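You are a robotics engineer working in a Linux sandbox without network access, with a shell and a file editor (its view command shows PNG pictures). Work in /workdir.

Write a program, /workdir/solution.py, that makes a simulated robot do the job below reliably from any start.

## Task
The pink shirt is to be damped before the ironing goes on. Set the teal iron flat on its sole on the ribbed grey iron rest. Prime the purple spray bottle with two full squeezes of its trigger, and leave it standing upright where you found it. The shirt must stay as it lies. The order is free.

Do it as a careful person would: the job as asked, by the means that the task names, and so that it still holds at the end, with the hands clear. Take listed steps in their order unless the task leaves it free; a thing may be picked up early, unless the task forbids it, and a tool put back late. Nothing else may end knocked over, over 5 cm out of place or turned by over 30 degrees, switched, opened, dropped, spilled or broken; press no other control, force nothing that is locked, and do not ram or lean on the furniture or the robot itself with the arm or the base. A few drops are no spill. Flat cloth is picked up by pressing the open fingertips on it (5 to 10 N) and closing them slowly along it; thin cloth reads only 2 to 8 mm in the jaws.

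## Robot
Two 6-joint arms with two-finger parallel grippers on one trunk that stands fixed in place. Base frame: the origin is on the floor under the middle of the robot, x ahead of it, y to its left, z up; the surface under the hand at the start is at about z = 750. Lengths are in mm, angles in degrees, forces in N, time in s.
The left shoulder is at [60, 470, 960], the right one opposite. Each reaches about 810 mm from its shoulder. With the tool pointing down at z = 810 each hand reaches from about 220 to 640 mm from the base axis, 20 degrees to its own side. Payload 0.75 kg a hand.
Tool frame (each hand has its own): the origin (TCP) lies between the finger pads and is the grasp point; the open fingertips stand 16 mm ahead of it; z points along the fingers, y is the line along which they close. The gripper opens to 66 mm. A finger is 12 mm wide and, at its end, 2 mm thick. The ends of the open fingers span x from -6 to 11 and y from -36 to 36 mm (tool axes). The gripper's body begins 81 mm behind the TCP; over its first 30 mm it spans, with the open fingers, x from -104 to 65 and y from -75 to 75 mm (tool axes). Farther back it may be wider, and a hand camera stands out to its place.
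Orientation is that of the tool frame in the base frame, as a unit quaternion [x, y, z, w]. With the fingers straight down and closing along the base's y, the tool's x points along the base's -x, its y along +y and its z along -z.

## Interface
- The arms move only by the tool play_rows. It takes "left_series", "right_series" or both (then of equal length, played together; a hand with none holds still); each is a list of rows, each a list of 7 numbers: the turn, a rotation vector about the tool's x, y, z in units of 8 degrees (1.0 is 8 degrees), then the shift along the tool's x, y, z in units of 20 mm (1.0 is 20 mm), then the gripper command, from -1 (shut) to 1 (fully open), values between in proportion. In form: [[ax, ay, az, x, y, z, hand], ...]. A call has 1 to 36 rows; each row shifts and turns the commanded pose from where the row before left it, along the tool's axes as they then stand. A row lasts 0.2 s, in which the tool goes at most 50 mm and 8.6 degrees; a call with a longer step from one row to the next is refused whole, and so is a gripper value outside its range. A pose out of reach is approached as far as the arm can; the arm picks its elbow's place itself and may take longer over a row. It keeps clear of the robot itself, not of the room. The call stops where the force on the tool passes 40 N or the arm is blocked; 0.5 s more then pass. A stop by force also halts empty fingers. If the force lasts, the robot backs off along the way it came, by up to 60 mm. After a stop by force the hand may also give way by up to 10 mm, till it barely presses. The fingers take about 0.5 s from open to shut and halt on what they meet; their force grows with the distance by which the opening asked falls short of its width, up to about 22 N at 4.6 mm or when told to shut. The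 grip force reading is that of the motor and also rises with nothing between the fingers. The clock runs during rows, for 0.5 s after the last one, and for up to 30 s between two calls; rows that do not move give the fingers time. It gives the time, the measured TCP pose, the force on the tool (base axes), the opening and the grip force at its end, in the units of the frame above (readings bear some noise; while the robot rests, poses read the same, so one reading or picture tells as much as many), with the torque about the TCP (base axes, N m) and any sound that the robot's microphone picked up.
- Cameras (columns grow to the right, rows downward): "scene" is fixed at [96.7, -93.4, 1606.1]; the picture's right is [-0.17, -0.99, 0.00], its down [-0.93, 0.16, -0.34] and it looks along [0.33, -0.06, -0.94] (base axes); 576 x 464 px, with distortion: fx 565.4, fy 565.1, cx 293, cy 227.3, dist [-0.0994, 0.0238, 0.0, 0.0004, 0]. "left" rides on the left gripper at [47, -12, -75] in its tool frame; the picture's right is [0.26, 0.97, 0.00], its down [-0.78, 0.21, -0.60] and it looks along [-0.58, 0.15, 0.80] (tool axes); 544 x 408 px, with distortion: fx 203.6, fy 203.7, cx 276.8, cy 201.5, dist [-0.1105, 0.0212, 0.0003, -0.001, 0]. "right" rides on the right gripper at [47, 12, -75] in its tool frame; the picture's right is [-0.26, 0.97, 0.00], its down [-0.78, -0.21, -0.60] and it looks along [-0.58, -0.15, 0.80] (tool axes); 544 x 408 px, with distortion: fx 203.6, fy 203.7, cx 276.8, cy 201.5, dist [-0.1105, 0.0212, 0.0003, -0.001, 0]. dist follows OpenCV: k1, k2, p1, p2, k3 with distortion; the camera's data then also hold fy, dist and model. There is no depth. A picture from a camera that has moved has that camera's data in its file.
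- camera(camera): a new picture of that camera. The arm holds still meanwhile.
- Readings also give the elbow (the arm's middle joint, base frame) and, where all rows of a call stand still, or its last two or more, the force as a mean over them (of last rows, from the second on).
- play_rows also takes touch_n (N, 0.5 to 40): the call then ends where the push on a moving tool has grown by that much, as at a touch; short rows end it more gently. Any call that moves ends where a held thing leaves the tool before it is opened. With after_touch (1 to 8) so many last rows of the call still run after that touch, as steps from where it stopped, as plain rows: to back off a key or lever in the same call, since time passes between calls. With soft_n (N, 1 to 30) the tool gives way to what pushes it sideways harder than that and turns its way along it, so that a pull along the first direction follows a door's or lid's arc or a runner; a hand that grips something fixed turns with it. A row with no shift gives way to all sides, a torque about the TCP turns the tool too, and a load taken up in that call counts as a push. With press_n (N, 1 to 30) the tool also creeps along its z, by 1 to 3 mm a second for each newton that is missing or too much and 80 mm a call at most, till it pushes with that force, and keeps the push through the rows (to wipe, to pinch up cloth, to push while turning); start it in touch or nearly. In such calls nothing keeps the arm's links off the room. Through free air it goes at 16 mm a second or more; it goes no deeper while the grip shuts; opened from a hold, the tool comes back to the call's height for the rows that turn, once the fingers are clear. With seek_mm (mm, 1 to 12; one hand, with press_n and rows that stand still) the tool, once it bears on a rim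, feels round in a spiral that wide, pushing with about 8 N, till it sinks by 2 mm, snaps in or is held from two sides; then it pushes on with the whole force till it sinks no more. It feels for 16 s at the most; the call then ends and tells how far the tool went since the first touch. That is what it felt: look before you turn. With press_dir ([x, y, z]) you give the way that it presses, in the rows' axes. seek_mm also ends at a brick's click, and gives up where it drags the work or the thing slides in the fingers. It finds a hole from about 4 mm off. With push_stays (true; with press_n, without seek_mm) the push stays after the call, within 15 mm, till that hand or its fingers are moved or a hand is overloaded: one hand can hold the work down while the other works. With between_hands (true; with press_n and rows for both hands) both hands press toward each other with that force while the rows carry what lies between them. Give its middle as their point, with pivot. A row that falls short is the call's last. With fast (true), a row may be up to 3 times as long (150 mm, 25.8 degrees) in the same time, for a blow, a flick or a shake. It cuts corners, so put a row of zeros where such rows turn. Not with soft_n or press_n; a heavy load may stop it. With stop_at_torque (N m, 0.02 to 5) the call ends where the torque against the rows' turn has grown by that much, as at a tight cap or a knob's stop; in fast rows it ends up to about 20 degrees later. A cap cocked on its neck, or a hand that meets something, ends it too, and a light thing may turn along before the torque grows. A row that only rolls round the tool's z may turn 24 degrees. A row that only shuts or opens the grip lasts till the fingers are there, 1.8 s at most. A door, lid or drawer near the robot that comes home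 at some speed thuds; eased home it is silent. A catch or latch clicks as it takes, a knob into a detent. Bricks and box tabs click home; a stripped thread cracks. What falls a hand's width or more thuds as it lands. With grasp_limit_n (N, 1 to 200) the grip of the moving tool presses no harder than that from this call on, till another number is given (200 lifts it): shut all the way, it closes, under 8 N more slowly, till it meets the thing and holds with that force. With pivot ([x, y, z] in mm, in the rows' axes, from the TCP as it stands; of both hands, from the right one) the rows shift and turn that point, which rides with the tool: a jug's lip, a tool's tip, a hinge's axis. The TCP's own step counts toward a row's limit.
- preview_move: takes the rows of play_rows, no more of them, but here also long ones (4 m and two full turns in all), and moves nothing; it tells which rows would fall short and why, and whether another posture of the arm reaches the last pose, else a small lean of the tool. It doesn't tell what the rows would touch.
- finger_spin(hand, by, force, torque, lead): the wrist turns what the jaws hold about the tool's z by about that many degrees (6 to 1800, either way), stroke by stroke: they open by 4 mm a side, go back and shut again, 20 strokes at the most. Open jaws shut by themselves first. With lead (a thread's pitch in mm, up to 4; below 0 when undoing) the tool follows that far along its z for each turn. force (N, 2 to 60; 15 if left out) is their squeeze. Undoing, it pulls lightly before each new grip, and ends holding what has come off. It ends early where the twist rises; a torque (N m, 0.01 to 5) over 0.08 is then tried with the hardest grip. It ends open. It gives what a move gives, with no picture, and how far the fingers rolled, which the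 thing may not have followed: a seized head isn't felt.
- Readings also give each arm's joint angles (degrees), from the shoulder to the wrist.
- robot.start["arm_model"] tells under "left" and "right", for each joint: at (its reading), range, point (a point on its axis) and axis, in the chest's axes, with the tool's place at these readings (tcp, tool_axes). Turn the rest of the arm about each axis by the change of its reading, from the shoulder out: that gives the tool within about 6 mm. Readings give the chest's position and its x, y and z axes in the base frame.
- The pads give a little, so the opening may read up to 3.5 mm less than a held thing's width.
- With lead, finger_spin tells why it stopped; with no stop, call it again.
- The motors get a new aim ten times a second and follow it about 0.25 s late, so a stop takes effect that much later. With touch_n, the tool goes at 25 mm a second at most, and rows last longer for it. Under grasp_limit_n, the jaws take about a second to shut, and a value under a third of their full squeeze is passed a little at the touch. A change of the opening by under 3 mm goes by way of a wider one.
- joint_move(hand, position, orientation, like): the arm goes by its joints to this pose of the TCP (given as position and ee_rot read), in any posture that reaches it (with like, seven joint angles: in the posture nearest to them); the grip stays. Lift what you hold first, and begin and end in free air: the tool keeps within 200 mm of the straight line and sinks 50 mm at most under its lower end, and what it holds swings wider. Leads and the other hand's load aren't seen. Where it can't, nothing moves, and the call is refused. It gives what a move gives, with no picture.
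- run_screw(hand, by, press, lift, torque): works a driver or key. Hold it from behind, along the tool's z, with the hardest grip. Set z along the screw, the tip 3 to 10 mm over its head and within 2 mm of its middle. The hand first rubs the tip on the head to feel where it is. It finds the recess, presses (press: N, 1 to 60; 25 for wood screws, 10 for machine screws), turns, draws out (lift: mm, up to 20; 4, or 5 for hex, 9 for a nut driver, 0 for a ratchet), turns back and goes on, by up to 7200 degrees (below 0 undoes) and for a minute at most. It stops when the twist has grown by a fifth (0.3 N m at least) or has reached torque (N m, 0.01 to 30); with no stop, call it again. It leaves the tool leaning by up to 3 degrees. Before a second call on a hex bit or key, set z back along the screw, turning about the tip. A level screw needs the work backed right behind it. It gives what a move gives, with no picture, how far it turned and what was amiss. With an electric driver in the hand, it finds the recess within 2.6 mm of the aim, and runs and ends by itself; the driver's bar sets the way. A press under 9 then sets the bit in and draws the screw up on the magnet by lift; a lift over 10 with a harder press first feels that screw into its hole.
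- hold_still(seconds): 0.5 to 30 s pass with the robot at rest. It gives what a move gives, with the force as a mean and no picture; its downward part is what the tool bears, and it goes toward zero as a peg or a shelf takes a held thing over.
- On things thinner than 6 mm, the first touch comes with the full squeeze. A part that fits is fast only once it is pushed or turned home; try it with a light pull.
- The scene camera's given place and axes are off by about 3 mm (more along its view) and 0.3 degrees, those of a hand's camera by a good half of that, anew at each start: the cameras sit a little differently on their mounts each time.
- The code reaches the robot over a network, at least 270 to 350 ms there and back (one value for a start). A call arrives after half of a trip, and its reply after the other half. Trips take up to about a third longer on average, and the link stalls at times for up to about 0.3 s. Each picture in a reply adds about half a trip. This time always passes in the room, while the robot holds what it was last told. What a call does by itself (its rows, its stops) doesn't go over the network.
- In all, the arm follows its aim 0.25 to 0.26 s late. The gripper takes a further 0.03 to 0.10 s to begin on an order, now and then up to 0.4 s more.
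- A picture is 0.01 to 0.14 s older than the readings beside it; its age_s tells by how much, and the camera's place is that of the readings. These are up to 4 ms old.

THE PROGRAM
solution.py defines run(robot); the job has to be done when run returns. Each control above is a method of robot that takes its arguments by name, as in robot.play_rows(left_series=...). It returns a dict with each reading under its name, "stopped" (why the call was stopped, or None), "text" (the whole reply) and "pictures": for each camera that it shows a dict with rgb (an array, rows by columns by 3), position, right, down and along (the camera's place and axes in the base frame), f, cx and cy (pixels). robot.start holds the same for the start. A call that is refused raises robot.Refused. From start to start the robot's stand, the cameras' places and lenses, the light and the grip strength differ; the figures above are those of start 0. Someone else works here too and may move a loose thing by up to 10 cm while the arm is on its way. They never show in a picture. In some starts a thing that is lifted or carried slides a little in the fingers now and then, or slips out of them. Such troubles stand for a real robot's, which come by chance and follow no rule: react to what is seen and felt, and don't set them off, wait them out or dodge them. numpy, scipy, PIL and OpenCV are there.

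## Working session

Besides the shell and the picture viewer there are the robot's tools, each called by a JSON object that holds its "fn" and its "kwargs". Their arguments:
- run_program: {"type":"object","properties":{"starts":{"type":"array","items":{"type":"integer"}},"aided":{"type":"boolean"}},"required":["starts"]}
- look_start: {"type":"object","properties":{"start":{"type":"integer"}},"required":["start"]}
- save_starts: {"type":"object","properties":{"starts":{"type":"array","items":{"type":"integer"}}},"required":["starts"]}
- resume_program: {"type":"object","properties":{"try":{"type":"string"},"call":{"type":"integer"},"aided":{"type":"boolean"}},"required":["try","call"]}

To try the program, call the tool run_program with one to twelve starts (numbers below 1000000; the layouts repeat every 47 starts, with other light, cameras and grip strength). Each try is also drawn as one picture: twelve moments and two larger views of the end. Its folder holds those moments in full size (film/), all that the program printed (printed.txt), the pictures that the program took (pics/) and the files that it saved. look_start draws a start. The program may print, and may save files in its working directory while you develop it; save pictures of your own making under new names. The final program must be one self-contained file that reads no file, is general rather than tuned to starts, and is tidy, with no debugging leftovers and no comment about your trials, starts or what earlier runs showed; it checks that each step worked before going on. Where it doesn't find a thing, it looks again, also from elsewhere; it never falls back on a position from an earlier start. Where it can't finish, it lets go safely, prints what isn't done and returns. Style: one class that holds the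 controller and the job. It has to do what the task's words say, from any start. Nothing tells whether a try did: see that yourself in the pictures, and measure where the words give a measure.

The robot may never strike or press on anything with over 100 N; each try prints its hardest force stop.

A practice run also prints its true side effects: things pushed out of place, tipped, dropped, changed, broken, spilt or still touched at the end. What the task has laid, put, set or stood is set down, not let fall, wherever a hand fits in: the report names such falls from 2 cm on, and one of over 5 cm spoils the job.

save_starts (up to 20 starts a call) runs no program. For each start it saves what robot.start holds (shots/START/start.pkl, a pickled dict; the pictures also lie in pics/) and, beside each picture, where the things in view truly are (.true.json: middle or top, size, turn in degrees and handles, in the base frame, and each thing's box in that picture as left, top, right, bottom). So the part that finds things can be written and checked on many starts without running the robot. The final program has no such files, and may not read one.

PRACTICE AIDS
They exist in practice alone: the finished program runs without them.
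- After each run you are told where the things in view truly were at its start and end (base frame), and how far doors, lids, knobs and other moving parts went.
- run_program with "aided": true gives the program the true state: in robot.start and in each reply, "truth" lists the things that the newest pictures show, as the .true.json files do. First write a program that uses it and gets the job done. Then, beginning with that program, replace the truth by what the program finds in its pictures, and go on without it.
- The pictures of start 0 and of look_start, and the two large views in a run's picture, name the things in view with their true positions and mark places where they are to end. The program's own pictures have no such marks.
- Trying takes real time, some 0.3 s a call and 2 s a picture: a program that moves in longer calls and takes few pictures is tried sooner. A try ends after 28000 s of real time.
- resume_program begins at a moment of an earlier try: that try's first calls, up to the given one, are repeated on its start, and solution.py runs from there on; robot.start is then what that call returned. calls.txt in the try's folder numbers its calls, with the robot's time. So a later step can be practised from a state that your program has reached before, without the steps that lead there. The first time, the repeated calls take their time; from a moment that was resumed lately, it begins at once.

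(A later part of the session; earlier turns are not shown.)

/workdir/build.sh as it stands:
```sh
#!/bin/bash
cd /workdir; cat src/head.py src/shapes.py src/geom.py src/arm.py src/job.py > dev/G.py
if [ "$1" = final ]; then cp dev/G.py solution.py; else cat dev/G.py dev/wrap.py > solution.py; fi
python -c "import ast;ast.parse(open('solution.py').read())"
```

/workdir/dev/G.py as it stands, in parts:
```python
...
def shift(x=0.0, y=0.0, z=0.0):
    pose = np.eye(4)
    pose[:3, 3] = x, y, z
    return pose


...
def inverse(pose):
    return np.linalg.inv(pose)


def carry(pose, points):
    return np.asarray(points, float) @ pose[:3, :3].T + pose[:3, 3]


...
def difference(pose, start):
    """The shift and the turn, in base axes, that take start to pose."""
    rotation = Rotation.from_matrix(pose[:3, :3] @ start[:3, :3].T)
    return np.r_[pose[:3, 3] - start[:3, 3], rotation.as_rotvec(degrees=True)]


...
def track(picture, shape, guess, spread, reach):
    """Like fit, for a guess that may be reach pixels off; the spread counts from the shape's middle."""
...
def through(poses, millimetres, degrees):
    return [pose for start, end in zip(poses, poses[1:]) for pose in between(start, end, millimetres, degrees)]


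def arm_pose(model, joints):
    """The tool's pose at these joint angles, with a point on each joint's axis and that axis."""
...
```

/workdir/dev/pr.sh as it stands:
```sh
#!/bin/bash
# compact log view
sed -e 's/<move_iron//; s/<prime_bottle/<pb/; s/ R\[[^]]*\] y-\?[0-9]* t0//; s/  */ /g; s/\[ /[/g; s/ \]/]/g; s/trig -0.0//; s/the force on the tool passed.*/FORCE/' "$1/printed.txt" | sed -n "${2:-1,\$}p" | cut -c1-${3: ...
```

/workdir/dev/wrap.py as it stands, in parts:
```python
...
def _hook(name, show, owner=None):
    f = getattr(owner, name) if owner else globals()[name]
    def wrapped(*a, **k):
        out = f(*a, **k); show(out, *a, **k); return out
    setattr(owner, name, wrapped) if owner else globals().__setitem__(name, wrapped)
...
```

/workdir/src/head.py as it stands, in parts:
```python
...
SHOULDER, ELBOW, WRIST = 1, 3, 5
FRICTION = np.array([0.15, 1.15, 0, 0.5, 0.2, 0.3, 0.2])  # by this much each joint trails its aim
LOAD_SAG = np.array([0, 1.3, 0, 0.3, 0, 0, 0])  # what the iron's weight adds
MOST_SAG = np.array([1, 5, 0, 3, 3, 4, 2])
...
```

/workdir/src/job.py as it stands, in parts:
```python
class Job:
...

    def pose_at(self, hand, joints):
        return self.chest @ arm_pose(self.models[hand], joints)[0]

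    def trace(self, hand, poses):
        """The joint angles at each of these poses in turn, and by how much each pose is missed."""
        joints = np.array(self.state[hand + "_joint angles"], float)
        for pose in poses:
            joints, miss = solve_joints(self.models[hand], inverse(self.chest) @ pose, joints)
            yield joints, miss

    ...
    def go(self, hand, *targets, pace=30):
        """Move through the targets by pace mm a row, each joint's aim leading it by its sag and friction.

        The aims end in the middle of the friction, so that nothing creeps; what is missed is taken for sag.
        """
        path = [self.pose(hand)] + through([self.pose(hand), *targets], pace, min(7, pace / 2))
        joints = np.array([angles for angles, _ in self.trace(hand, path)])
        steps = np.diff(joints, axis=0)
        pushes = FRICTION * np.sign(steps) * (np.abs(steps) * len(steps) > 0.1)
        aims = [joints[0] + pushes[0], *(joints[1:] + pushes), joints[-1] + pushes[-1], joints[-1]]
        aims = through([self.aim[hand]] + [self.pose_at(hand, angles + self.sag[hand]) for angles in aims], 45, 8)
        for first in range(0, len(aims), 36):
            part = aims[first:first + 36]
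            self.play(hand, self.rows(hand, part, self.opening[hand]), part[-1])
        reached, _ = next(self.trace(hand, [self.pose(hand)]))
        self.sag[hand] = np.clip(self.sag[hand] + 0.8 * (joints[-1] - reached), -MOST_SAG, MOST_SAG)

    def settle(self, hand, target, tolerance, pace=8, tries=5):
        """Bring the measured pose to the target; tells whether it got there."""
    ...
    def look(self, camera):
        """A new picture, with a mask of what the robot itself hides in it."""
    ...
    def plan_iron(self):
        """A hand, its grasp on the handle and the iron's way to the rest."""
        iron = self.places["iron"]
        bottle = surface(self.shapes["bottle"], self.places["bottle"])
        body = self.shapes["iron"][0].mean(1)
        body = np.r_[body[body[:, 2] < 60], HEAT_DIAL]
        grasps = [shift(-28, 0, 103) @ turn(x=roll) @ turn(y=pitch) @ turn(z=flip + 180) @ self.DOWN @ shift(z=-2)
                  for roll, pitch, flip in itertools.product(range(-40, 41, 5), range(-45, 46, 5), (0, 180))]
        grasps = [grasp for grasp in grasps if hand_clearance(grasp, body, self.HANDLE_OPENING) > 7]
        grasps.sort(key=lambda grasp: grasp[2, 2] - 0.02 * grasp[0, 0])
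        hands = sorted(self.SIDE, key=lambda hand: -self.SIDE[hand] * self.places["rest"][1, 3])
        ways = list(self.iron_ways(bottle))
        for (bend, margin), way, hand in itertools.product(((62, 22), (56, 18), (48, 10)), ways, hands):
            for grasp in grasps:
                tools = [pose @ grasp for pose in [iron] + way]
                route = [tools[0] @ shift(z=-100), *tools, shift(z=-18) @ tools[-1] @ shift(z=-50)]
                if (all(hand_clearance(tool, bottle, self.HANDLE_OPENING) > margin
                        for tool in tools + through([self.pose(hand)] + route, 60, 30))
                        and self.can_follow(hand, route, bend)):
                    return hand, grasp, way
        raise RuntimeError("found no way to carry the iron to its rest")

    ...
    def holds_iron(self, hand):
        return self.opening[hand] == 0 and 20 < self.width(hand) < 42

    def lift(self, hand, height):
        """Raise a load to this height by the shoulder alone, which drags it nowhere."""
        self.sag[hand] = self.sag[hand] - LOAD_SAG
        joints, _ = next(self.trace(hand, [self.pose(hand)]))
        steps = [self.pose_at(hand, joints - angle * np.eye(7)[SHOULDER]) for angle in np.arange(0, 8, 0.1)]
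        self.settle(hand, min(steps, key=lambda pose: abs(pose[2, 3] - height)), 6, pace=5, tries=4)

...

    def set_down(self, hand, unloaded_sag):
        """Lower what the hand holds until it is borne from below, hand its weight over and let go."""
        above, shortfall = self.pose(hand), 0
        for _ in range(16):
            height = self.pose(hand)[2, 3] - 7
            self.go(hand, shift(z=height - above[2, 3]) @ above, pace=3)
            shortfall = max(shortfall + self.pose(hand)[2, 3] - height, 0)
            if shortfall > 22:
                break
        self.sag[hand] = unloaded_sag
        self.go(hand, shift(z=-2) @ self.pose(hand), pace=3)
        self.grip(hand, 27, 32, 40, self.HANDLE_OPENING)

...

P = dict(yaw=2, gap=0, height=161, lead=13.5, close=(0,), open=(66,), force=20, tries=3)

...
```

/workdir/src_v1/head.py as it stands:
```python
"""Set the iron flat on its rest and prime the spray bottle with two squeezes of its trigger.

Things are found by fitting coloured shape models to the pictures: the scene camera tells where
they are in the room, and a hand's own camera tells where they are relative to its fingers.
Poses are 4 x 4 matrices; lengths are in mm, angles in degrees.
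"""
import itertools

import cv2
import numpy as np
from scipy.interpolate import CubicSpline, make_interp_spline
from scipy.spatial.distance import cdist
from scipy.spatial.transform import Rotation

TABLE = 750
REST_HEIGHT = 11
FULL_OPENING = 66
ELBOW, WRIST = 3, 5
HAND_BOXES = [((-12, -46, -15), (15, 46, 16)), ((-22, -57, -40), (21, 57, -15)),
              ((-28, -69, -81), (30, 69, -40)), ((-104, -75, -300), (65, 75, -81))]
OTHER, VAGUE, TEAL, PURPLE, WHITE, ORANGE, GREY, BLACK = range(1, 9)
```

```bash
cd /workdir; dev/pr.sh runs/014_start0 1,200 260 | tail -45; echo; dev/pr.sh runs/014_start2 1,200 260 | tail -40
```

```text
 . 6.6 settle<park<overviews<survey r n9 [296.6 -488.4 1090.] F [-3 2 0] w 66.1 0.0 [-5. -22.9 107.1 0.6 95.5 -5.] I[460, -107, 817] y179 t6 z745  
 settled True [3.4 -1.6 0. -0.6 0.3 -0.1] sag [0.2 0.7 -0.5 -0.5 0.1 0.2]
PIC 0 scene overviews<survey<<module><_run_code I[460, -107, 817] y179 t6 z745 
 search 3 [449. -109.3 759.1] yaw 178.3 tilt 6.0 share 0.86
 search 4 [446.6 -2.8 750.] yaw 89.5 tilt 0.0 share 0.96
 search 7 [355.7 -232.1 750.] yaw 89.9 tilt 0.0 share 0.59
PREVIEW every row is in reach
PLAN right [-20. 5. 180.] 7 [355.7 -237.1 779.] yaw 89.9 tilt 0.0
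 . 15.8 take_iron<<module><_run_code<_run_module_as_main r n17 [487.3 -146.1 946.6] F [-16 -10 -6] w 53.9 0.0 [31.1 31.3 68.2 17.4 72.1 30.4] I[460, -107, 817] y179 t6 z745 B[450, 8, 862] y-90 t0  
PIC 1 right take_iron<<module><_run_code<_run_module_as_main I[460, -107, 817] y179 t6 z745 B[450, 8, 862] y-90 t0 
 track [452.5 -99. 766.2] yaw 176.5 tilt 6.9 share 0.92 change [3.4 10.3 7.1 2.3 0.3 -2.]
 . 18.6 settle<take_iron<<module><_run_code r n7 [491.6 -121.7 903.3] F [-12 -7 -4] w 53.9 0.0 [32.5 35.3 70.5 20.4 63.4 30.9] I[460, -107, 817] y179 t6 z745 B[450, 8, 862] y-90 t0  
 . 20.4 settle<take_iron<<module><_run_code r n4 [491.8 -123.5 907.2] F [-5 -3 -4] w 53.9 0.1 [32.2 34.7 70.9 20.9 63.4 30.2] I[460, -107, 817] y179 t6 z745 B[450, 8, 862] y-90 t0  
 settled True [-0.6 0.1 1.6 0. 0.1 -0.] sag [-0.1 -0.9 0.2 0.2 -0.2 -0.1]
PIC 2 right take_iron<<module><_run_code<_run_module_as_main I[460, -107, 817] y179 t6 z745 B[450, 8, 862] y-90 t0 
 track [452.2 -100.4 765.6] yaw 176.2 tilt 6.7 share 0.87 change [-0.2 -1.4 -0.6 -0.1 -0.1 -0.3]
 . 23.3 settle<take_iron<<module><_run_code r n7 [492.3 -104.9 868.7] F [5 2 0] w 53.9 0.1 [33.9 39.1 70.7 21.2 58.5 30.6] I[460, -107, 817] y179 t6 z745 B[450, 8, 862] y-90 t0  
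 . 25.0 settle<take_iron<<module><_run_code r n4 [491.9 -109.2 864.8] F [8 4 -1] w 53.9 0.1 [33.6 39.1 71.4 21.3 58.2 30.1] I[460, -107, 817] y179 t6 z745 B[450, 8, 862] y-90 t0  
 settled True [-0.8 1.5 1.8 0.1 -0.1 0.] sag [-0.1 -1.2 0.8 0.3 -0.4 -0.2]
PIC 3 right take_iron<<module><_run_code<_run_module_as_main I[460, -107, 817] y179 t6 z745 B[450, 8, 862] y-90 t0 
 track [451.8 -101.8 764.9] yaw 176.1 tilt 7.6 share 0.85 change [-0.4 -1.4 -0.7 -0. 1. -0.1]
 settled True [0.5 0. 0.4 0.1 0.9 -0.1] sag [-0.1 -1.2 0.8 0.3 -0.4 -0.2]
 . 27.6 take_iron<<module><_run_code<_run_module_as_main r n4 [491.7 -108.9 864.9] F [0 0 0] w 32.2 21.6 [33.7 39.1 71.4 21.1 58.2 30.6] I[460, -107, 817] y178 t6 z745 B[450, 8, 862] y-90 t0  
PIC 4 right take_iron<<module><_run_code<_run_module_as_main I[460, -107, 817] y178 t6 z745 B[450, 8, 862] y-90 t0 
 track [451.1 -102.3 765.] yaw 175.9 tilt 8.7 share 0.83 change [-0.7 -0.5 0.1 0.2 1.1 -0.3]
sag [-0.1 -1.2 0. 0.8 0.3 -0.4 -0.2]
 . 29.8 aim<<module><_run_code<_run_module_as_main r n3 [491.7 -108.9 864.8] F [-1 0 0] w 32.1 21.4 [33.7 39.1 71.4 21.1 58.2 30.5] I[460, -108, 817] y178 t6 z745 B[450, 8, 862] y-90 t0  
 d [-0. -0.] moved [-0. 0. 0. 0. -0. -0.] lag [-0.1 -1.2 0.8 0.3 -0.4 -0.2] tau@tcp [0.4 0. 0.1] M [-1.8 -3. -0.8]
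 . 31.3 aim<<module><_run_code<_run_module_as_main r n3 [491.2 -109.2 865.] F [-9 -6 -5] w 32.1 21.7 [33.7 39.1 71.4 21. 58.4 30.7] I[460, -108, 817] y178 t6 z745 B[450, 8, 862] y-90 t0  
 d [-0.5 -0.1] moved [0. -0.1 0.2 0. -0.1 -0.] lag [-0.1 -1.6 0.4 0.2 -0.3 -0.2] tau@tcp [0.8 3.9 4.9] M [2.9 -3.1 -2.1]
 . 32.8 aim<<module><_run_code<_run_module_as_main r n3 [491.7 -109.2 864.8] F [19 11 -1] w 32.0 21.9 [33.7 39.1 71.4 21. 58.2 30.8] I[460, -108, 817] y178 t6 z745 B[450, 8, 862] y-90 t0  
 d [-1. -0.3] moved [0. -0.1 0.2 -0.1 -0.2 0.2] lag [-0.1 -2.1 0.2 0.3 -0.1 -0.4] tau@tcp [-2. -1.4 -6.] M [-2.5 3.8 0.5]
 . 34.2 aim<<module><_run_code<_run_module_as_main r n3 [491.2 -109.9 865.1] F [8 5 -6] w 32.0 22.1 [33.7 39.1 71.4 20.8 58.6 30.8] I[460, -109, 817] y178 t6 z746 B[450, 8, 862] y-90 t0  
 d [-1.5 -0.4] moved [0. -0.1 0.1 -0.3 0.1 0.1] lag [-0.1 -2.6 0.2 0.5 -0.5 -0.4] tau@tcp [-0.7 2.5 -0.9] M [-0.9 4. 0.1]
 . 35.8 aim<<module><_run_code<_run_module_as_main r n3 [491.5 -109.9 865.5] F [-2 0 -11] w 32.0 21.8 [33.7 39. 71.3 20.8 58.5 30.6] I[461, -109, 817] y178 t5 z747 B[450, 8, 862] y-90 t0  
 d [-2. -0.6] moved [0. -0.2 0.1 -0.3 0.1 -0.1] lag [-0.1 -3.1 0.1 0.6 -0.5 -0.2] tau@tcp [0.8 6.1 4.1] M [-0.7 -1.5 -0.2]
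 . 37.2 aim<<module><_run_code<_run_module_as_main r n3 [491.9 -110.8 866.6] F [-2 -1 -13] w 32.0 22.3 [33.6 39. 71.2 20.6 58.9 30.6] I[462, -110, 818] y178 t4 z749 B[450, 8, 862] y-90 t0  
 d [-2.5 -0.8] moved [-0. -0.2 -0.1 -0.6 0.4 0.1] lag [-0.1 -3.5 0.1 0.8 -0.8 -0.3] tau@tcp [0.4 7.5 5.] M [-1.4 -1.5 -0.4]
 . 38.8 aim<<module><_run_code<_run_module_as_main r n3 [494.1 -110. 867.7] F [26 18 -14] w 32.0 21.8 [33.6 38.9 71.1 20.6 58.2 30.6] I[464, -108, 818] y178 t4 z751 B[450, 8, 862] y-90 t0  
 d [-3. -0.9] moved [-0.1 -0.3 -0.1 -0.5 -0.1 0.1] lag [-0. -4. -0. 0.8 -0.2 -0.3] tau@tcp [-1.4 4.7 -4.8] M [-2.6 1.9 1.3]
 . 40.2 aim<<module><_run_code<_run_module_as_main r n3 [493.4 -110. 867.9] F [26 18 -16] w 32.0 22.2 [33.6 38.9 71.2 20.6 58.4 30.5] I[464, -109, 818] y178 t4 z752 B[450, 8, 862] y-90 t0  
 d [-3.5 -0.9] moved [-0.1 -0.4 0. -0.3 -0.1 -0.1] lag [-0. -4.4 -0.2 0.6 -0.2 -0.1] tau@tcp [-1.5 6. -4.] M [-2.6 1.6 0.9]
 . 42.0 aim<<module><_run_code<_run_module_as_main r n3 [493.4 -111.1 867.] F [-8 -6 -3] w 32.0 21.9 [33.6 38.9 71.2 20.3 58.5 30.5] I[464, -110, 818] y178 t4 z751 B[450, 8, 862] y-90 t0  ['stopped in row 3 (right hand): FORCE
STOP
 . 43.3 <module><_run_code<_run_module_as_main r n1 [493.3 -110.7 867.2] F [-6 -3 -2] w 54.3 0.0 [33.6 38.9 71.2 20.5 58.5 30.6] I[466, -111, 816] y177 t6 z745 B[450, 8, 862] y-90 t0  

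 track [553. -50.2 763.4] yaw 179.4 tilt 4.8 share 0.82 change [4.2 6.1 3.3 -0.6 -1.4 1.2]
 . 21.1 settle<take_iron<<module><_run_code r n8 [564.8 -66.2 896.6] F [10 9 2] w 54.0 0.0 [38.9 39.3 71.4 -1.5 28.9 51.] I[560, -57, 817] y179 t6 z745 B[550, 58, 862] y-90 t0  
 . 22.8 settle<take_iron<<module><_run_code r n4 [564.2 -68.9 894.2] F [13 11 -1] w 54.0 0.1 [38.8 39.2 72.1 -1.6 28.5 50.9] I[560, -57, 817] y179 t6 z745 B[550, 58, 862] y-90 t0  
 . 24.4 settle<take_iron<<module><_run_code r n4 [566.1 -67.2 901.3] F [10 8 0] w 54.0 0.0 [38.7 39. 71. -1.1 29.5 50.5] I[560, -57, 817] y179 t6 z745 B[550, 58, 862] y-90 t0  
 settled True [-0.8 -1.2 -2. 0.1 -0.1 -0.2] sag [-0. -0.8 0.3 0. -0.4 0.2]
PIC 2 right take_iron<<module><_run_code<_run_module_as_main I[560, -57, 817] y179 t6 z745 B[550, 58, 862] y-90 t0 
 track [551.6 -49.5 762.9] yaw 179.3 tilt 4.6 share 0.83 change [-1.4 0.7 -0.5 -0. -0.2 -0.1]
 . 27.1 settle<take_iron<<module><_run_code r n7 [586.8 -51.9 865.7] F [-6 -7 -1] w 54.0 0.1 [38.7 47.2 63. -2.1 29.1 51.4] I[560, -57, 817] y179 t6 z745 B[550, 58, 862] y-90 t0  
 settled True [-0. 2.1 -0.9 0.2 0.1 0.1] sag [0. -0.6 -0. 0.3 -0.4 0.1]
PIC 3 right take_iron<<module><_run_code<_run_module_as_main I[560, -57, 817] y179 t6 z745 B[550, 58, 862] y-90 t0 
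 track [551.4 -49.7 762.5] yaw 179.5 tilt 6.1 share 0.75 change [-0.2 -0.2 -0.4 -0.5 1.4 0.3]
 . 29.3 settle<take_iron<<module><_run_code r n4 [588.5 -47.3 863.9] F [-4 -2 -2] w 54.0 0.0 [38.7 48.8 59.6 -0.2 32.2 50.] I[560, -57, 817] y179 t6 z745 B[550, 58, 862] y-90 t0  
 settled True [0.5 -1.8 -0.4 -0.2 -0. -0.] sag [-0.1 -0.7 0.2 0.2 -0.4 -0.]
 . 31.1 take_iron<<module><_run_code<_run_module_as_main r n4 [589.1 -48.5 863.3] F [-8 -7 -1] w 32.0 28.7 [38.6 48.8 59.7 -0.1 32. 50.3] I[561, -55, 817] y178 t6 z745 B[550, 58, 862] y-90 t0  
PIC 4 right take_iron<<module><_run_code<_run_module_as_main I[561, -55, 817] y178 t6 z745 B[550, 58, 862] y-90 t0 
 track [553.7 -49.6 762.4] yaw 179.1 tilt 5.8 share 0.80 change [2.2 0.1 -0.1 -1.8 -0.9 -0.3]
sag [-0.1 -0.7 0. 0.2 0.2 -0.4 -0.]
 . 33.0 aim<<module><_run_code<_run_module_as_main r n3 [589. -48.6 863.4] F [-6 -5 0] w 32.0 28.7 [38.5 48.8 59.6 -0.1 32.1 50.3] I[561, -55, 817] y178 t6 z745 B[550, 58, 862] y-90 t0  
 d [-0. -0.] moved [-0. -0. 0.1 0. -0. -0.] lag [-0.1 -0.6 0.1 0.2 -0.4 -0.] tau@tcp [-0.2 0.4 1.7] M [4.8 -3.5 0.1]
 . 34.4 aim<<module><_run_code<_run_module_as_main r n3 [589.1 -48.8 863.4] F [3 1 0] w 32.0 28.7 [38.5 48.8 59.6 -0.2 32.2 50.5] I[561, -55, 817] y178 t6 z745 B[550, 58, 862] y-90 t0  
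 d [-0.5 -0.1] moved [0. -0. -0. -0.2 0.1 0.3] lag [-0.1 -1.1 0. 0.5 -0.6 -0.3] tau@tcp [-0.6 -0.3 -0.7] M [-1.6 4.8 -0.3]
 . 35.8 aim<<module><_run_code<_run_module_as_main r n3 [589.2 -48.9 863.4] F [1 0 -4] w 32.0 28.8 [38.6 48.8 59.6 -0.4 32.2 50.8] I[561, -55, 817] y178 t6 z745 B[550, 58, 862] y-90 t0  
 d [-1. -0.3] moved [0. -0. -0. -0.3 0.1 0.5] lag [-0.1 -1.6 -0.1 0.5 -0.6 -0.5] tau@tcp [-0.4 2.5 1.5] M [1.1 0.9 0.2]
 . 37.2 aim<<module><_run_code<_run_module_as_main r n3 [589.4 -49.3 863.4] F [-4 -3 -7] w 32.0 28.8 [38.5 48.8 59.6 -0.1 32.3 50.6] I[561, -55, 817] y178 t5 z745 B[550, 58, 862] y-90 t0  
 d [-1.5 -0.4] moved [-0.1 0. -0.1 0.2 0.3 0.1] lag [0. -2.2 -0.2 0.1 -0.7 -0.2] tau@tcp [0.4 5. 4.] M [1.9 -4. 0.1]
 . 38.6 aim<<module><_run_code<_run_module_as_main r n3 [589.6 -49.6 863.6] F [12 9 -7] w 32.0 28.9 [38.5 48.8 59.5 -0.5 32.4 51.1] I[562, -55, 817] y178 t5 z746 B[550, 58, 862] y-90 t0  
 d [-2. -0.6] moved [0. -0. -0.1 -0.6 0.3 1.] lag [-0.1 -2.6 -0.3 0.9 -0.7 -1.1] tau@tcp [-0.4 3.6 -0.7] M [-2. 3.5 -0.7]
 . 40.0 aim<<module><_run_code<_run_module_as_main r n3 [589.3 -49.1 864.2] F [9 7 -9] w 32.0 29.4 [38.5 48.8 59.5 0.2 32.4 50.1] I[561, -55, 817] y178 t5 z747 B[550, 58, 862] y-90 t0  
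 d [-2.5 -0.8] moved [-0.1 0. -0.3 0.3 0.6 -0.3] lag [0. -3.2 -0.3 -0. -1. 0.2] tau@tcp [0.3 5.1 1.] M [-2.9 1.1 0.]
 . 41.4 aim<<module><_run_code<_run_module_as_main r n3 [590. -48.3 866.3] F [-4 -4 -15] w 32.3 28.7 [38.5 48.7 59.3 0.3 32.4 50.] I[564, -54, 818] y177 t3 z752 B[550, 58, 862] y-90 t0  
 d [-3. -0.9] moved [-0.1 -0.1 -0.4 0.1 0.4 -0.] lag [-0. -3.6 -0.3 0.1 -0.9 -0.] tau@tcp [-0. 10.4 7.4] M [1.9 -4. -0.4]
 . 42.9 aim<<module><_run_code<_run_module_as_main r n3 [590.8 -47.7 867.9] F [23 20 -13] w 32.3 29.0 [38.5 48.7 59.2 0.3 32.2 50.] I[566, -53, 819] y176 t2 z755 B[550, 58, 862] y-90 t0  
 d [-3.5 -0.9] moved [-0.1 -0.1 -0.6 0.3 0.4 -0.2] lag [0. -4.1 -0.1 -0.1 -0.8 0.1] tau@tcp [0.5 5.9 -2.2] M [-3.5 3. 0.2]
 . 44.2 aim<<module><_run_code<_run_module_as_main r n3 [590.8 -47.8 868.4] F [13 12 -16] w 32.3 29.1 [38.4 48.6 59.2 0.3 32.3 50.] I[566, -53, 819] y176 t2 z756 B[550, 58, 862] y-90 t0  
 d [-4. -0.9] moved [-0.1 -0.1 -0.6 0.3 0.4 -0.2] lag [0. -4.5 -0.1 -0.1 -0.8 0.1] tau@tcp [0.5 9.5 2.5] M [1.7 -3.7 -0.1]
 . 45.6 aim<<module><_run_code<_run_module_as_main r n3 [590.7 -47.8 869.] F [20 17 -20] w 32.3 28.7 [38.4 48.6 59.2 0.3 32.3 49.9] I[566, -53, 819] y176 t2 z757 B[550, 58, 862] y-90 t0  
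 d [-4.5 -0.9] moved [-0.1 -0.2 -0.6 0.3 0.5 -0.2] lag [0. -5. -0.1 -0.1 -0.9 0.1] tau@tcp [0.4 11.2 1.9] M [1.6 -3.4 0.1]
 . 46.9 aim<<module><_run_code<_run_module_as_main r n3 [591.1 -48.3 869.] F [10 7 1] w 32.1 29.0 [38.4 48.6 59.3 0.3 32.2 50.3] I[567, -53, 819] y175 t2 z758 B[550, 58, 862] y-90 t0  ['stopped in row 3 (right hand): FORCE
STOP
 . 48.0 <module><_run_code<_run_module_as_main r n1 [590.8 -48.1 868.8] F [6 6 0] w 54.0 0.2 [38.4 48.6 59.3 0.5 32.2 49.7] I[573, -56, 816] y175 t5 z745 B[550, 58, 862] y-90 t0  
```

```bash
cd /workdir; python - <<'E'
import pickle,numpy as np
d=pickle.load(open('shots/6/start.pkl','rb'))
for k,v in d['arm_model']['right'].items(): print(k,v)
print(d['text'] if 'text' in d else d.keys())
E
cat dev/t6.py | head -30
```

```text
at [39.42, 2.67, 0.0, 87.38, -0.04, 90.5, 39.38]
range [[-175.0, 175.0], [-104.0, 70.0], [0.0, 0.0], [2.0, 178.0], [-175.0, 175.0], [-105.0, 126.0], [-175.0, 175.0]]
point [[60.0, -470.0, -48.0], [60.0, -470.0, 0.0], [60.0, -470.0, 0.0], [116.8, -423.3, 296.9], [271.3, -296.3, 296.7], [348.5, -232.8, 296.6], [347.8, -233.5, 191.9]]
axis [[0.0, 0.0, 1.0], [-0.635, 0.7725, 0.0], [0.0, 0.0, 0.0], [-0.635, 0.7725, 0.0], [0.7725, 0.635, -0.001], [-0.6351, 0.7725, -0.0007], [-0.007, -0.0067, -1.0]]
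slides [False, False, False, False, False, False, False]
tcp [347.2, -234.2, 96.9]
tool_axes [[-1.0, 0.0001, 0.0062], [0.0, 1.0, -0.0067], [-0.0062, -0.0067, -1.0]]
time: 0.0
left_position: [349.4, 57.1, 996.2]
left_ee_rot: [0.001, 1.0, 0.006, -0.004]
left_contact_force: [-0.1, -0.5, -0.4]
left_moment: [0.03, 0.02, 0.02]
left_width: 65.8
left_grasp_force: 0.1
left_joint angles: [55.0, 31.4, 0.0, 56.4, 0.0, 93.0, 54.8]
left_elbow: [180.6, 298.6, 1182.4]
right_position: [347.2, -234.2, 1056.8]
right_ee_rot: [0.0, 1.0, -0.004, -0.004]
right_contact_force: [0.1, -0.3, 0.0]
right_moment: [0.01, 0.06, -0.01]
right_width: 65.9
right_grasp_force: 0.2
right_joint angles: [39.4, 2.7, 0.0, 87.4, 0.0, 90.5, 39.4]
right_elbow: [119.3, -422.8, 1254.0]
chest position: [0.0, 0.1, 960.0]
chest axes: [[1.0, -0.0002, 0.0], [0.0002, 1.0, 0.0], [0.0, 0.0, 1.0]]
from cal import *
import json
I0=G.turn(z=178.5)@G.turn(y=-6.3); I0[:3,3]=np.array([460,-107,817])-59*I0[:3,2]
OBJ=[I0,G.shift(450,0,750)@G.turn(z=90),G.shift(360,-230,750)@G.turn(z=90)]
def layout(s):
    t=[t for t in json.load(open(f'shots/{s}/pics/000_scene.true.json'))['things'] if t['name']=='silicone iron rest'][0]
    return np.array(t['centre'])-[360,-230,755]
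S=(G.iron_shape(),G.bottle_shape(),G.rest_shape())
if __name__=='__main__':
  for s in range(36):
    p=pickle.load(open(f'shots/{s}/start.pkl','rb'))['pictures']['scene']; out=''
    for sh,c,T in zip(S,(G.TEAL,G.PURPLE,G.GREY),OBJ):
        t=time.time(); pose,share=G.search(p,sh,c,750); d=G.difference(pose,G.shift(*layout(s))@T)
        if c==G.GREY: d=G.difference(pose@G.turn(z=180),G.shift(*layout(s))@T) if abs(d[5])>90 else d
        out+=f' | {share:.2f} {time.time()-t:.1f}s '+' '.join(f'{x:5.1f}' for x in (d if c==G.TEAL else d[[0,1,5]]))
    print(f'{s:2d}',out,flush=True)
```

```bash
cd /workdir; python - <<'E'
import re
s=open('src/job.py').read()
old=s[s.index("    def lift(self, hand, height):"):s.index("    def set_down(")]
new='''    def heave(self, hand):
        """Raise a load a little by the shoulder, while the elbow opens slightly."""
        joints = self.joints(hand)
        wrists = [carry(self.chest, arm_pose(self.models[hand], angles)[1][WRIST]) for angles in (joints, joints + HEAVE)]
        self.go(hand, shift(*(wrists[1] - wrists[0])) @ self.pose(hand), pace=10)

    def draw_in(self, hand, path):
        """Take a load along the path until the elbow is well bent; gives what is left of the path.

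        In a stretched arm the friction of a rising shoulder and that of a folding elbow add up to a force stop.
        So they take turns: the shoulder raises the load, and the elbow lowers it onto the path farther on.
        """
        shoulders = [joints[SHOULDER] for joints, _ in self.trace(hand, path)]
        done = 0
        for _ in range(24):
            self.heave(hand)
            while done < len(path) and shoulders[done] > self.joints(hand)[SHOULDER] - 0.1:
                done += 1
            if done:
                self.go(hand, path[done - 1], pace=8)
            if not self.holds_iron(hand):
                raise RuntimeError("the iron slipped out of the fingers")
            if done == len(path) or done and self.joints(hand)[ELBOW] > P["bent"]:
                break
        return path[max(done - 1, 0):]

    def carry_iron(self, hand, grasp, way):
        """Take the iron along its way, low over the table."""
        iron = self.places["iron"]
        offset = shift(*difference(self.pose(hand), iron @ grasp)[:3])
        held = inverse(offset @ iron) @ self.pose(hand)
        self.look("scene")
        self.sag[hand] = self.sag[hand] - LOAD_SAG
        path = self.draw_in(hand, through([offset @ pose @ held for pose in way], 1, 1))
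        for pose in path[:-20:40] + path[-1:]:
            self.settle(hand, pose, 5, pace=10, tries=3)
            if not self.holds_iron(hand):
                raise RuntimeError("the iron slipped out of the fingers")
            seen, _ = track(self.look(hand), self.shapes["iron"], self.pose(hand) @ inverse(self.seen_grasp), (5, 5, 5, 4, 4, 4), 20)
            print("      grasp change", difference(inverse(seen) @ self.pose(hand), self.seen_grasp))
        self.settle(hand, path[-1], 2.5, tries=3)

'''
s=s.replace(old,new)
s=s.replace('''    def pose_at(self''','''    def joints(self, hand):
        """The joint angles that go with the measured pose."""
        return next(self.trace(hand, [self.pose(hand)]))[0]

    def pose_at(self''')
s=s.replace('''        reached, _ = next(self.trace(hand, [self.pose(hand)]))
        self.sag[hand] = np.clip(self.sag[hand] + 0.8 * (joints[-1] - reached), -MOST_SAG, MOST_SAG)''','''        self.sag[hand] = np.clip(self.sag[hand] + 0.8 * (joints[-1] - self.joints(hand)), -MOST_SAG, MOST_SAG)''')
s=s.replace("shift(-28, 0, 103)","shift(-19, 0, 103)")
s=s.replace("force=20, tries=3)","force=20, tries=1, bent=86)")
open('src/job.py','w').write(s)
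h=open('src/head.py').read()
h=h.replace("LOAD_SAG = np.array([0, 1.3, 0, 0.3, 0, 0, 0])","HEAVE = np.array([0, -1.7, 0, -1.5, 0, 0, 0])\nLOAD_SAG = np.array([0, 2.3, 0, 0.6, 0, 0, 0])")
open('src/head.py','w').write(h)
w=open('dev/wrap.py').read()
w+='''_hook("go", lambda out, s, hand, *a, **k: print("      sag", np.delete(s.sag[hand], 2), "err", difference(a[-1], s.pose(hand))) if s.opening[hand] == 0 else None, Job)
''' if '_hook("go"' not in w else ''
open('dev/wrap.py','w').write(w)
E
./build.sh; cd dev; cd ..; PYTHONPATH=dev python dev/t9.py
```

```text
Traceback (most recent call last):
  File "/workdir/dev/t9.py", line 1, in <module>
    from t6 import *
  File "/workdir/dev/t6.py", line 1, in <module>
    from cal import *
  File "/workdir/dev/cal.py", line 2, in <module>
    import numpy as np, cv2, G
ModuleNotFoundError: No module named 'cv2'
```

```bash
cd /workdir; echo $PYTHONPATH; python dev/t9.py
```

```text
[0. 0. 0.] right [-20.   5. 180.] 7 90 t 0.3 elbow 71.0 roll 153.0 clear 25
     ('left', 1, 0)
[100. 100.   0.] right [-40.  35.  -0.] 7 90 t 7.3 elbow 59.0 roll -6.0 clear 34
     ('left', 1, 0)
[100.  50.   0.] right [-30.  35. 180.] 7 90 t 2.2 elbow 65.0 roll 164.0 clear 27
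     ('left', 1, 0)
[ 0. 50.  0.] right [-20.  10. 180.] 7 90 t 0.4 elbow 65.0 roll 160.0 clear 23
     ('left', 1, 0)
[50. 50.  0.] right [-25.  20. 180.] 7 90 t 0.8 elbow 64.0 roll 163.0 clear 26
     ('left', 1, 0)
[ 50. 100.   0.] right [-25.  35. 180.] 7 90 t 1.8 elbow 62.0 roll 163.0 clear 22
     ('left', 1, 0)
```

{"fn": "run_program", "kwargs": {"starts": [0,1,2], "aided": true}}

```text
start 0: the program ran to its end; ended at 45 s after 21 calls; force stops 1, the hardest at 40 N; side effects: none; picture: runs/015_start0/film.png
truly, at the start (base frame, mm): iron middle [460.0, -107.0, 817.0], turned 179.0 degrees; silicone iron rest middle [360.0, -230.0, 755.0], turned -90.0 degrees; linen spray trigger middle [450.0, 39.0, 930.0], turned to -0.0 degrees (shut 0.0, open 20.0); linen spray middle [450.0, 8.0, 862.0], turned -90.0 degrees; heat dial middle [475.0, -107.0, 817.0], turned to 0.0 degrees (shut 0.0, open 270.0); iron plug middle [310.0, -520.0, 755.0], turned 0.0 degrees; socket switch middle [382.0, -513.0, 752.0], turned to 12.0 degrees (shut -12.0, open 12.0); cord guard middle [602.0, -110.0, 842.0], turned to -10.0 degrees (shut -10.0, open 100.0)
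truly, at the end (base frame, mm): iron middle [452.0, -119.0, 817.0], turned 178.0 degrees; silicone iron rest middle [360.0, -230.0, 755.0], turned -90.0 degrees; linen spray trigger middle [450.0, 39.0, 930.0], turned to -0.0 degrees (shut 0.0, open 20.0); iron plug middle [310.0, -520.0, 755.0], turned 0.0 degrees; socket switch middle [382.0, -513.0, 752.0], turned to 12.0 degrees (shut -12.0, open 12.0)
truly, parts that move: linen spray trigger turns from 0 (shut) to 20 (open) degrees: -0 at the start, -0 to -0 on the way, -0 at the end; heat dial turns from 0 (shut) to 270 (open) degrees: 0 at the start, 0 to 0 on the way, 0 at the end; socket switch turns from -12 (shut) to 12 (open) degrees: 12 at the start, 12 to 12 on the way, 12 at the end; cord guard turns from -10 (shut) to 100 (open) degrees: -10 at the start, -10 to -9.8 on the way, -9.9 at the end
6 24.3 64.7 28.6]  I[460, -107, 817] y179 t6 z745 B[450, 8, 862] y-90 t0 R[360, -230, 755] y-90 t0 trig -0.0 
   settled True [ 0.6  0.4 -0.8 -0.2 -0.  -0.2] sag [-0.1 -1.   0.5  0.2 -0.3 -0.2]
  . 27.6 take_iron<move_iron r n4 [ 483.  -108.4  867.8] F [-4 -2  0] w 32.9 22.3 [32.9 40.5 68.6 24.2 64.4 28.9]  I[460, -107, 817] y178 t6 z745 B[450, 8, 862] y-90 t0 R[360, -230, 755] y-90 t0 trig -0.0 
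PIC 4 right take_iron<move_iron  I[460, -107, 817] y178 t6 z745 B[450, 8, 862] y-90 t0 R[360, -230, 755] y-90 t0 trig -0.0
   track [ 452.1 -102.5  765.1] yaw 175.9 tilt 7.2 share 0.81 change [ 0.5 -0.4  0.5 -0.1  0.  -0.1]
PIC 5 scene carry_iron<move_iron  I[460, -107, 817] y178 t6 z745 B[450, 8, 862] y-90 t0 R[360, -230, 755] y-90 t0 trig -0.0
  . 31.1 heave<draw_in<carry_iron<move_iron r n6 [ 482.9 -111.   875.6] F [ 13  10 -18] w 32.9 21.9 [32.9 40.4 67.  23.1 67.  30.5]  I[460, -110, 824] y178 t7 z750 B[450, 8, 862] y-90 t0 R[360, -230, 755] y-90 t0 trig -0.0 
      sag [-0.1 -4.5 -0.   0.7 -0.  -0.2] err [-0.5  2.2 15.2  1.2 -0.6  0. ]
  . 33.1 heave<draw_in<carry_iron<move_iron r n6 [ 480.  -114.8  881.8] F [-6 -4 -4] w 32.9 21.6 [32.8 40.5 65.4 22.1 70.4 31.8]  I[456, -116, 832] y178 t9 z753 B[450, 8, 862] y-90 t0 R[360, -230, 755] y-90 t0 trig -0.0 ['stopped in row 6 (right hand): the arm was blocked; the commanded pose is now the measured one']
  . 35.7 set_down<move_iron r n6 [ 479.7 -115.1  876.6] F [-6 -4 -5] w 32.9 21.8 [32.7 40.6 66.2 22.6 69.5 31.1]  I[455, -116, 826] y178 t9 z748 B[450, 8, 862] y-90 t0 R[360, -230, 755] y-90 t0 trig -0.0 ['stopped in row 6 (right hand): the force on the tool passed its limit at 40 N (the readings are from after the stop); the commanded pose is now the measured one']
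  . 37.0 move_iron r n1 [ 477.7 -115.7  872. ] F [12  7  0] w 54.0 0.0 [32.7 40.6 67.1 22.9 68.8 30.9]  I[452, -120, 817] y178 t6 z745 B[450, 8, 862] y-90 t0 R[360, -230, 755] y-90 t0 trig -0.0 
  . 39.9 withdraw<move_iron r n10 [ 483.  -132.4  959.1] F [5 4 1] w 54.0 0.0 [30.5 32.1 65.7 23.3 74.5 31.1]  I[452, -119, 817] y178 t6 z745 B[450, 8, 862] y-90 t0 R[360, -230, 755] y-90 t0 trig -0.0 
  . 44.4 withdraw<move_iron r n18 [ 292.7 -491.6 1097.4] F [-3  2 -3] w 65.9 0.1 [ -6.4 -24.4 106.9   1.3  95.9  -5.9]  I[452, -119, 817] y178 t6 z745 R[360, -230, 755] y-90 t0 trig -0.0 
Setback: stopped in row 6 (right hand): the force on the tool passed its limit at 40 N (the readings are from after the stop); the commanded pose is now the measured one
done 0

start 1: the program ran to its end; ended at 53 s after 22 calls; force stops 3, the hardest at 40 N; side effects: iron is still touched; picture: runs/015_start1/film.png
truly, at the start (base frame, mm): iron middle [560.0, -7.0, 817.0], turned 179.0 degrees; silicone iron rest middle [460.0, -130.0, 755.0], turned -90.0 degrees; linen spray trigger middle [550.0, 139.0, 930.0], turned to -0.0 degrees (shut 0.0, open 20.0); linen spray middle [550.0, 108.0, 862.0], turned -90.0 degrees; heat dial middle [575.0, -7.0, 817.0], turned to 0.0 degrees (shut 0.0, open 270.0); iron plug middle [410.0, -420.0, 755.0], turned 0.0 degrees; socket switch middle [482.0, -413.0, 752.0], turned to 12.0 degrees (shut -12.0, open 12.0); cord guard middle [702.0, -10.0, 842.0], turned to -10.0 degrees (shut -10.0, open 100.0)
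truly, at the end (base frame, mm): iron middle [565.0, -18.0, 816.0], turned 175.0 degrees; silicone iron rest middle [460.0, -130.0, 755.0], turned -90.0 degrees; linen spray trigger middle [550.0, 139.0, 930.0], turned to -0.0 degrees (shut 0.0, open 20.0); heat dial middle [581.0, -19.0, 817.0], turned to 0.0 degrees (shut 0.0, open 270.0); cord guard middle [707.0, -30.0, 843.0], turned to -10.0 degrees (shut -10.0, open 100.0); linen spray middle [550.0, 108.0, 862.0], turned -90.0 degrees; phone middle [865.0, 198.0, 754.0], turned -87.0 degrees; socket switch middle [482.0, -413.0, 752.0], turned to 12.0 degrees (shut -12.0, open 12.0); iron cord middle [591.0, -369.0, 609.0]; iron plug middle [410.0, -420.0, 755.0], turned 0.0 degrees; pink long-sleeved shirt middle [953.0, -202.0, 754.0], its own corners [[672.0, 118.0, 758.0], [805.0, -676.0, 759.0], [1230.0, -297.0, 752.0], [1176.0, 12.0, 757.0]], 100% lying open
truly, parts that move: linen spray trigger turns from 0 (shut) to 20 (open) degrees: -0 at the start, -0 to -0 on the way, -0 at the end; heat dial turns from 0 (shut) to 270 (open) degrees: 0 at the start, 0 to 0 on the way, 0 at the end; socket switch turns from -12 (shut) to 12 (open) degrees: 12 at the start, 12 to 12 on the way, 12 at the end; cord guard turns from -10 (shut) to 100 (open) degrees: -10 at the start, -10 to -9 on the way, -10 at the end
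.  -0.8]
   settled True [ 0.   1.   0.7  0.2 -0.9 -1. ] sag [-0.1 -0.6 -0.3 -0.5  0.   0.6]
  . 41.7 take_iron<move_iron r n4 [585.  -13.8 861.9] F [14 12  0] w 32.1 32.6 [  39.5   50.9   59.1   13.1   24.4 -130.3]  I[560, -7, 817] y179 t6 z745 B[550, 108, 862] y-90 t0 R[460, -130, 755] y-90 t0 trig -0.0 
PIC 4 right take_iron<move_iron  I[560, -7, 817] y179 t6 z745 B[550, 108, 862] y-90 t0 R[460, -130, 755] y-90 t0 trig -0.0
   track [552.4  -5.7 762.5] yaw 176.7 tilt 9.1 share 0.91 change [-0.3 -0.8  0.1 -0.2  0.4  0.5]
PIC 5 scene carry_iron<move_iron  I[560, -7, 817] y179 t6 z745 B[550, 108, 862] y-90 t0 R[460, -130, 755] y-90 t0 trig -0.0
  . 45.2 heave<draw_in<carry_iron<move_iron r n7 [583.8 -15.9 865.5] F [  7   6 -20] w 32.1 33.1 [  39.5   50.8   57.6   10.9   27.9 -127.8]  I[561, -10, 818] y175 t4 z750 B[550, 108, 862] y-90 t0 R[460, -130, 755] y-90 t0 trig -0.0 
      sag [-0.1 -4.2 -1.   0.  -0.2  0. ] err [ 1.9  2.7 20.3  1.3 -1.5  0.3]
  . 47.5 heave<draw_in<carry_iron<move_iron r n6 [583.5 -16.8 872.4] F [ 1  0 -4] w 32.1 32.6 [  39.4   50.8   55.4    9.5   31.9 -126.4]  I[561, -12, 824] y174 t5 z755 B[550, 108, 862] y-90 t0 R[460, -130, 755] y-90 t0 trig -0.0 ['stopped in row 6 (right hand): the force on the tool passed its limit at 40 N (the readings are from after the stop); the commanded pose is now the measured one']
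  . 50.3 set_down<move_iron r n6 [583.3 -16.7 868.2] F [ 0  0 -3] w 32.1 32.9 [  39.4   51.2   55.5    9.8   31.5 -126.6]  I[562, -12, 820] y174 t5 z752 B[550, 108, 862] y-90 t0 R[460, -130, 755] y-90 t0 trig -0.0 ['stopped in row 6 (right hand): the force on the tool passed its limit at 40 N (the readings are from after the stop); the commanded pose is now the measured one']
  . 51.6 move_iron r n1 [583.3 -19.1 861.6] F [10  8 -5] w 54.3 0.2 [  39.3   51.2   57.    10.    29.7 -126.8]  I[565, -19, 816] y175 t6 z745 B[550, 108, 862] y-90 t0 R[460, -130, 755] y-90 t0 trig -0.0 
  . 53.1 withdraw<move_iron r n10 [583.9 -23.7 878.3] F [-6 -6  0] w 54.3 1.5 [  39.1   48.3   60.    10.2   27.4 -127. ]  I[565, -18, 816] y175 t5 z745 B[550, 108, 862] y-90 t0 R[460, -130, 755] y-90 t0 trig -0.0 ['stopped in row 4 (right hand): the force on the tool passed its limit at 40 N (the readings are from after the stop); the commanded pose is now the measured one']
Setback: stopped in row 4 (right hand): the force on the tool passed its limit at 40 N (the readings are from after the stop); the commanded pose is now the measured one
done 0

start 2: the program ran to its end; ended at 54 s after 25 calls; force stops 0; side effects: none; picture: runs/015_start2/film.png
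truly, at the start (base frame, mm): iron middle [560.0, -57.0, 817.0], turned 179.0 degrees; silicone iron rest middle [460.0, -180.0, 755.0], turned -90.0 degrees; linen spray trigger middle [550.0, 89.0, 930.0], turned to -0.0 degrees (shut 0.0, open 20.0); heat dial middle [575.0, -57.0, 817.0], turned to 0.0 degrees (shut 0.0, open 270.0); iron plug middle [410.0, -470.0, 755.0], turned 0.0 degrees; linen spray middle [550.0, 58.0, 862.0], turned -90.0 degrees; socket switch middle [482.0, -463.0, 752.0], turned to 12.0 degrees (shut -12.0, open 12.0); cord guard middle [702.0, -60.0, 842.0], turned to -10.0 degrees (shut -10.0, open 100.0)
truly, at the end (base frame, mm): iron middle [556.0, -59.0, 817.0], turned 177.0 degrees; silicone iron rest middle [460.0, -180.0, 755.0], turned -90.0 degrees; linen spray trigger middle [550.0, 89.0, 930.0], turned to -0.0 degrees (shut 0.0, open 20.0); iron plug middle [410.0, -470.0, 755.0], turned 0.0 degrees; socket switch middle [482.0, -463.0, 752.0], turned to 12.0 degrees (shut -12.0, open 12.0)
truly, parts that move: linen spray trigger turns from 0 (shut) to 20 (open) degrees: -0 at the start, -0 to -0 on the way, -0 at the end; heat dial turns from 0 (shut) to 270 (open) degrees: 0 at the start, 0 to 0 on the way, 0 at the end; socket switch turns from -12 (shut) to 12 (open) degrees: 12 at the start, 12 to 12 on the way, 12 at the end; cord guard turns from -10 (shut) to 100 (open) degrees: -10 at the start, -10 to -9.6 on the way, -10 at the end
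0.  -4.2  0.1  0.  -0.9  0.2] err [ 0.8  0.4 14.3  0.9 -1.2 -0.1]
  . 34.3 heave<draw_in<carry_iron<move_iron r n6 [575.5 -56.  875.7] F [ 3  2 -2] w 32.9 29.2 [38.  47.2 57.9  4.1 41.2 45.9]  I[553, -60, 827] y178 t9 z748 B[550, 58, 862] y-90 t0 R[460, -180, 755] y-90 t0 trig -0.0 ['stopped in row 6 (right hand): the arm was blocked; the commanded pose is now the measured one']
  . 36.3 set_down<move_iron r n6 [575.9 -55.8 873.6] F [  6   4 -17] w 32.9 29.1 [37.9 47.2 58.6  4.2 40.  45.7]  I[554, -60, 824] y178 t8 z747 B[550, 58, 862] y-90 t0 R[460, -180, 755] y-90 t0 trig -0.0 
      sag [ 0.  -3.8 -0.1  0.1 -0.7  0. ] err [-0.4 -0.2 -4.9 -0.3  0.4  0.1]
  . 38.3 set_down<move_iron r n6 [576.8 -55.2 874.3] F [ 14  11 -16] w 32.9 29.1 [37.9 47.2 58.7  4.2 39.6 45.7]  I[555, -59, 825] y178 t8 z749 B[550, 58, 862] y-90 t0 R[460, -180, 755] y-90 t0 trig -0.0 
      sag [ 0.  -3.2 -0.4 -0.  -0.2  0.1] err [-1.3 -0.8 -7.7 -0.7  0.8  0. ]
  . 40.5 set_down<move_iron r n6 [575.4 -56.1 874.1] F [  9   8 -12] w 32.9 28.9 [37.9 47.1 58.6  4.3 40.2 45.7]  I[554, -60, 825] y178 t8 z748 B[550, 58, 862] y-90 t0 R[460, -180, 755] y-90 t0 trig -0.0 
      sag [ 0.  -2.5 -0.6 -0.  -0.2  0.1] err [ 0.1  0.1 -6.8 -0.3  0.4  0. ]
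  . 42.5 set_down<move_iron r n6 [577.3 -54.5 878.1] F [  2   0 -11] w 32.9 29.1 [37.9 47.1 58.1  4.3 40.3 45.7]  I[556, -59, 829] y178 t8 z753 B[550, 58, 862] y-90 t0 R[460, -180, 755] y-90 t0 trig -0.0 
      sag [ 0.  -2.  -0.2 -0.  -0.5  0. ] err [ -1.8  -1.5 -11.   -0.5   0.6   0. ]
  . 44.2 set_down<move_iron r n4 [575.5 -55.3 869.6] F [-4 -3 -8] w 32.9 29.1 [37.9 47.7 58.4  4.5 40.2 45.9]  I[554, -59, 820] y178 t8 z743 B[550, 58, 862] y-90 t0 R[460, -180, 755] y-90 t0 trig -0.0 
      sag [ 0.  -1.  -0.1 -0.  -0.5 -0.2] err [ 1.8  0.8  6.5  0.2 -0.8  0.3]
  . 46.0 set_down<move_iron r n4 [578.1 -54.  873.7] F [12 10 -4] w 54.0 0.2 [37.9 47.6 57.9  4.4 39.9 45.9]  I[556, -59, 817] y177 t6 z745 B[550, 58, 862] y-90 t0 R[460, -180, 755] y-90 t0 trig -0.0 
  . 48.7 withdraw<move_iron r n9 [559.  -71.6 924. ] F [11  9  1] w 54.0 0.0 [37.7 37.7 66.8  4.9 39.5 45.3]  I[556, -59, 817] y177 t6 z745 B[550, 58, 862] y-90 t0 R[460, -180, 755] y-90 t0 trig -0.0 
  . 53.9 withdraw<move_iron r n22 [ 294.8 -492.6 1092.2] F [-3 -1 -1] w 65.8 0.1 [ -6.7 -23.8 107.4   1.4  95.1  -6.4]  I[556, -59, 817] y177 t6 z745 R[460, -180, 755] y-90 t0 trig -0.0 
Setback: stopped in row 6 (right hand): the arm was blocked; the commanded pose is now the measured one
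done 0
```

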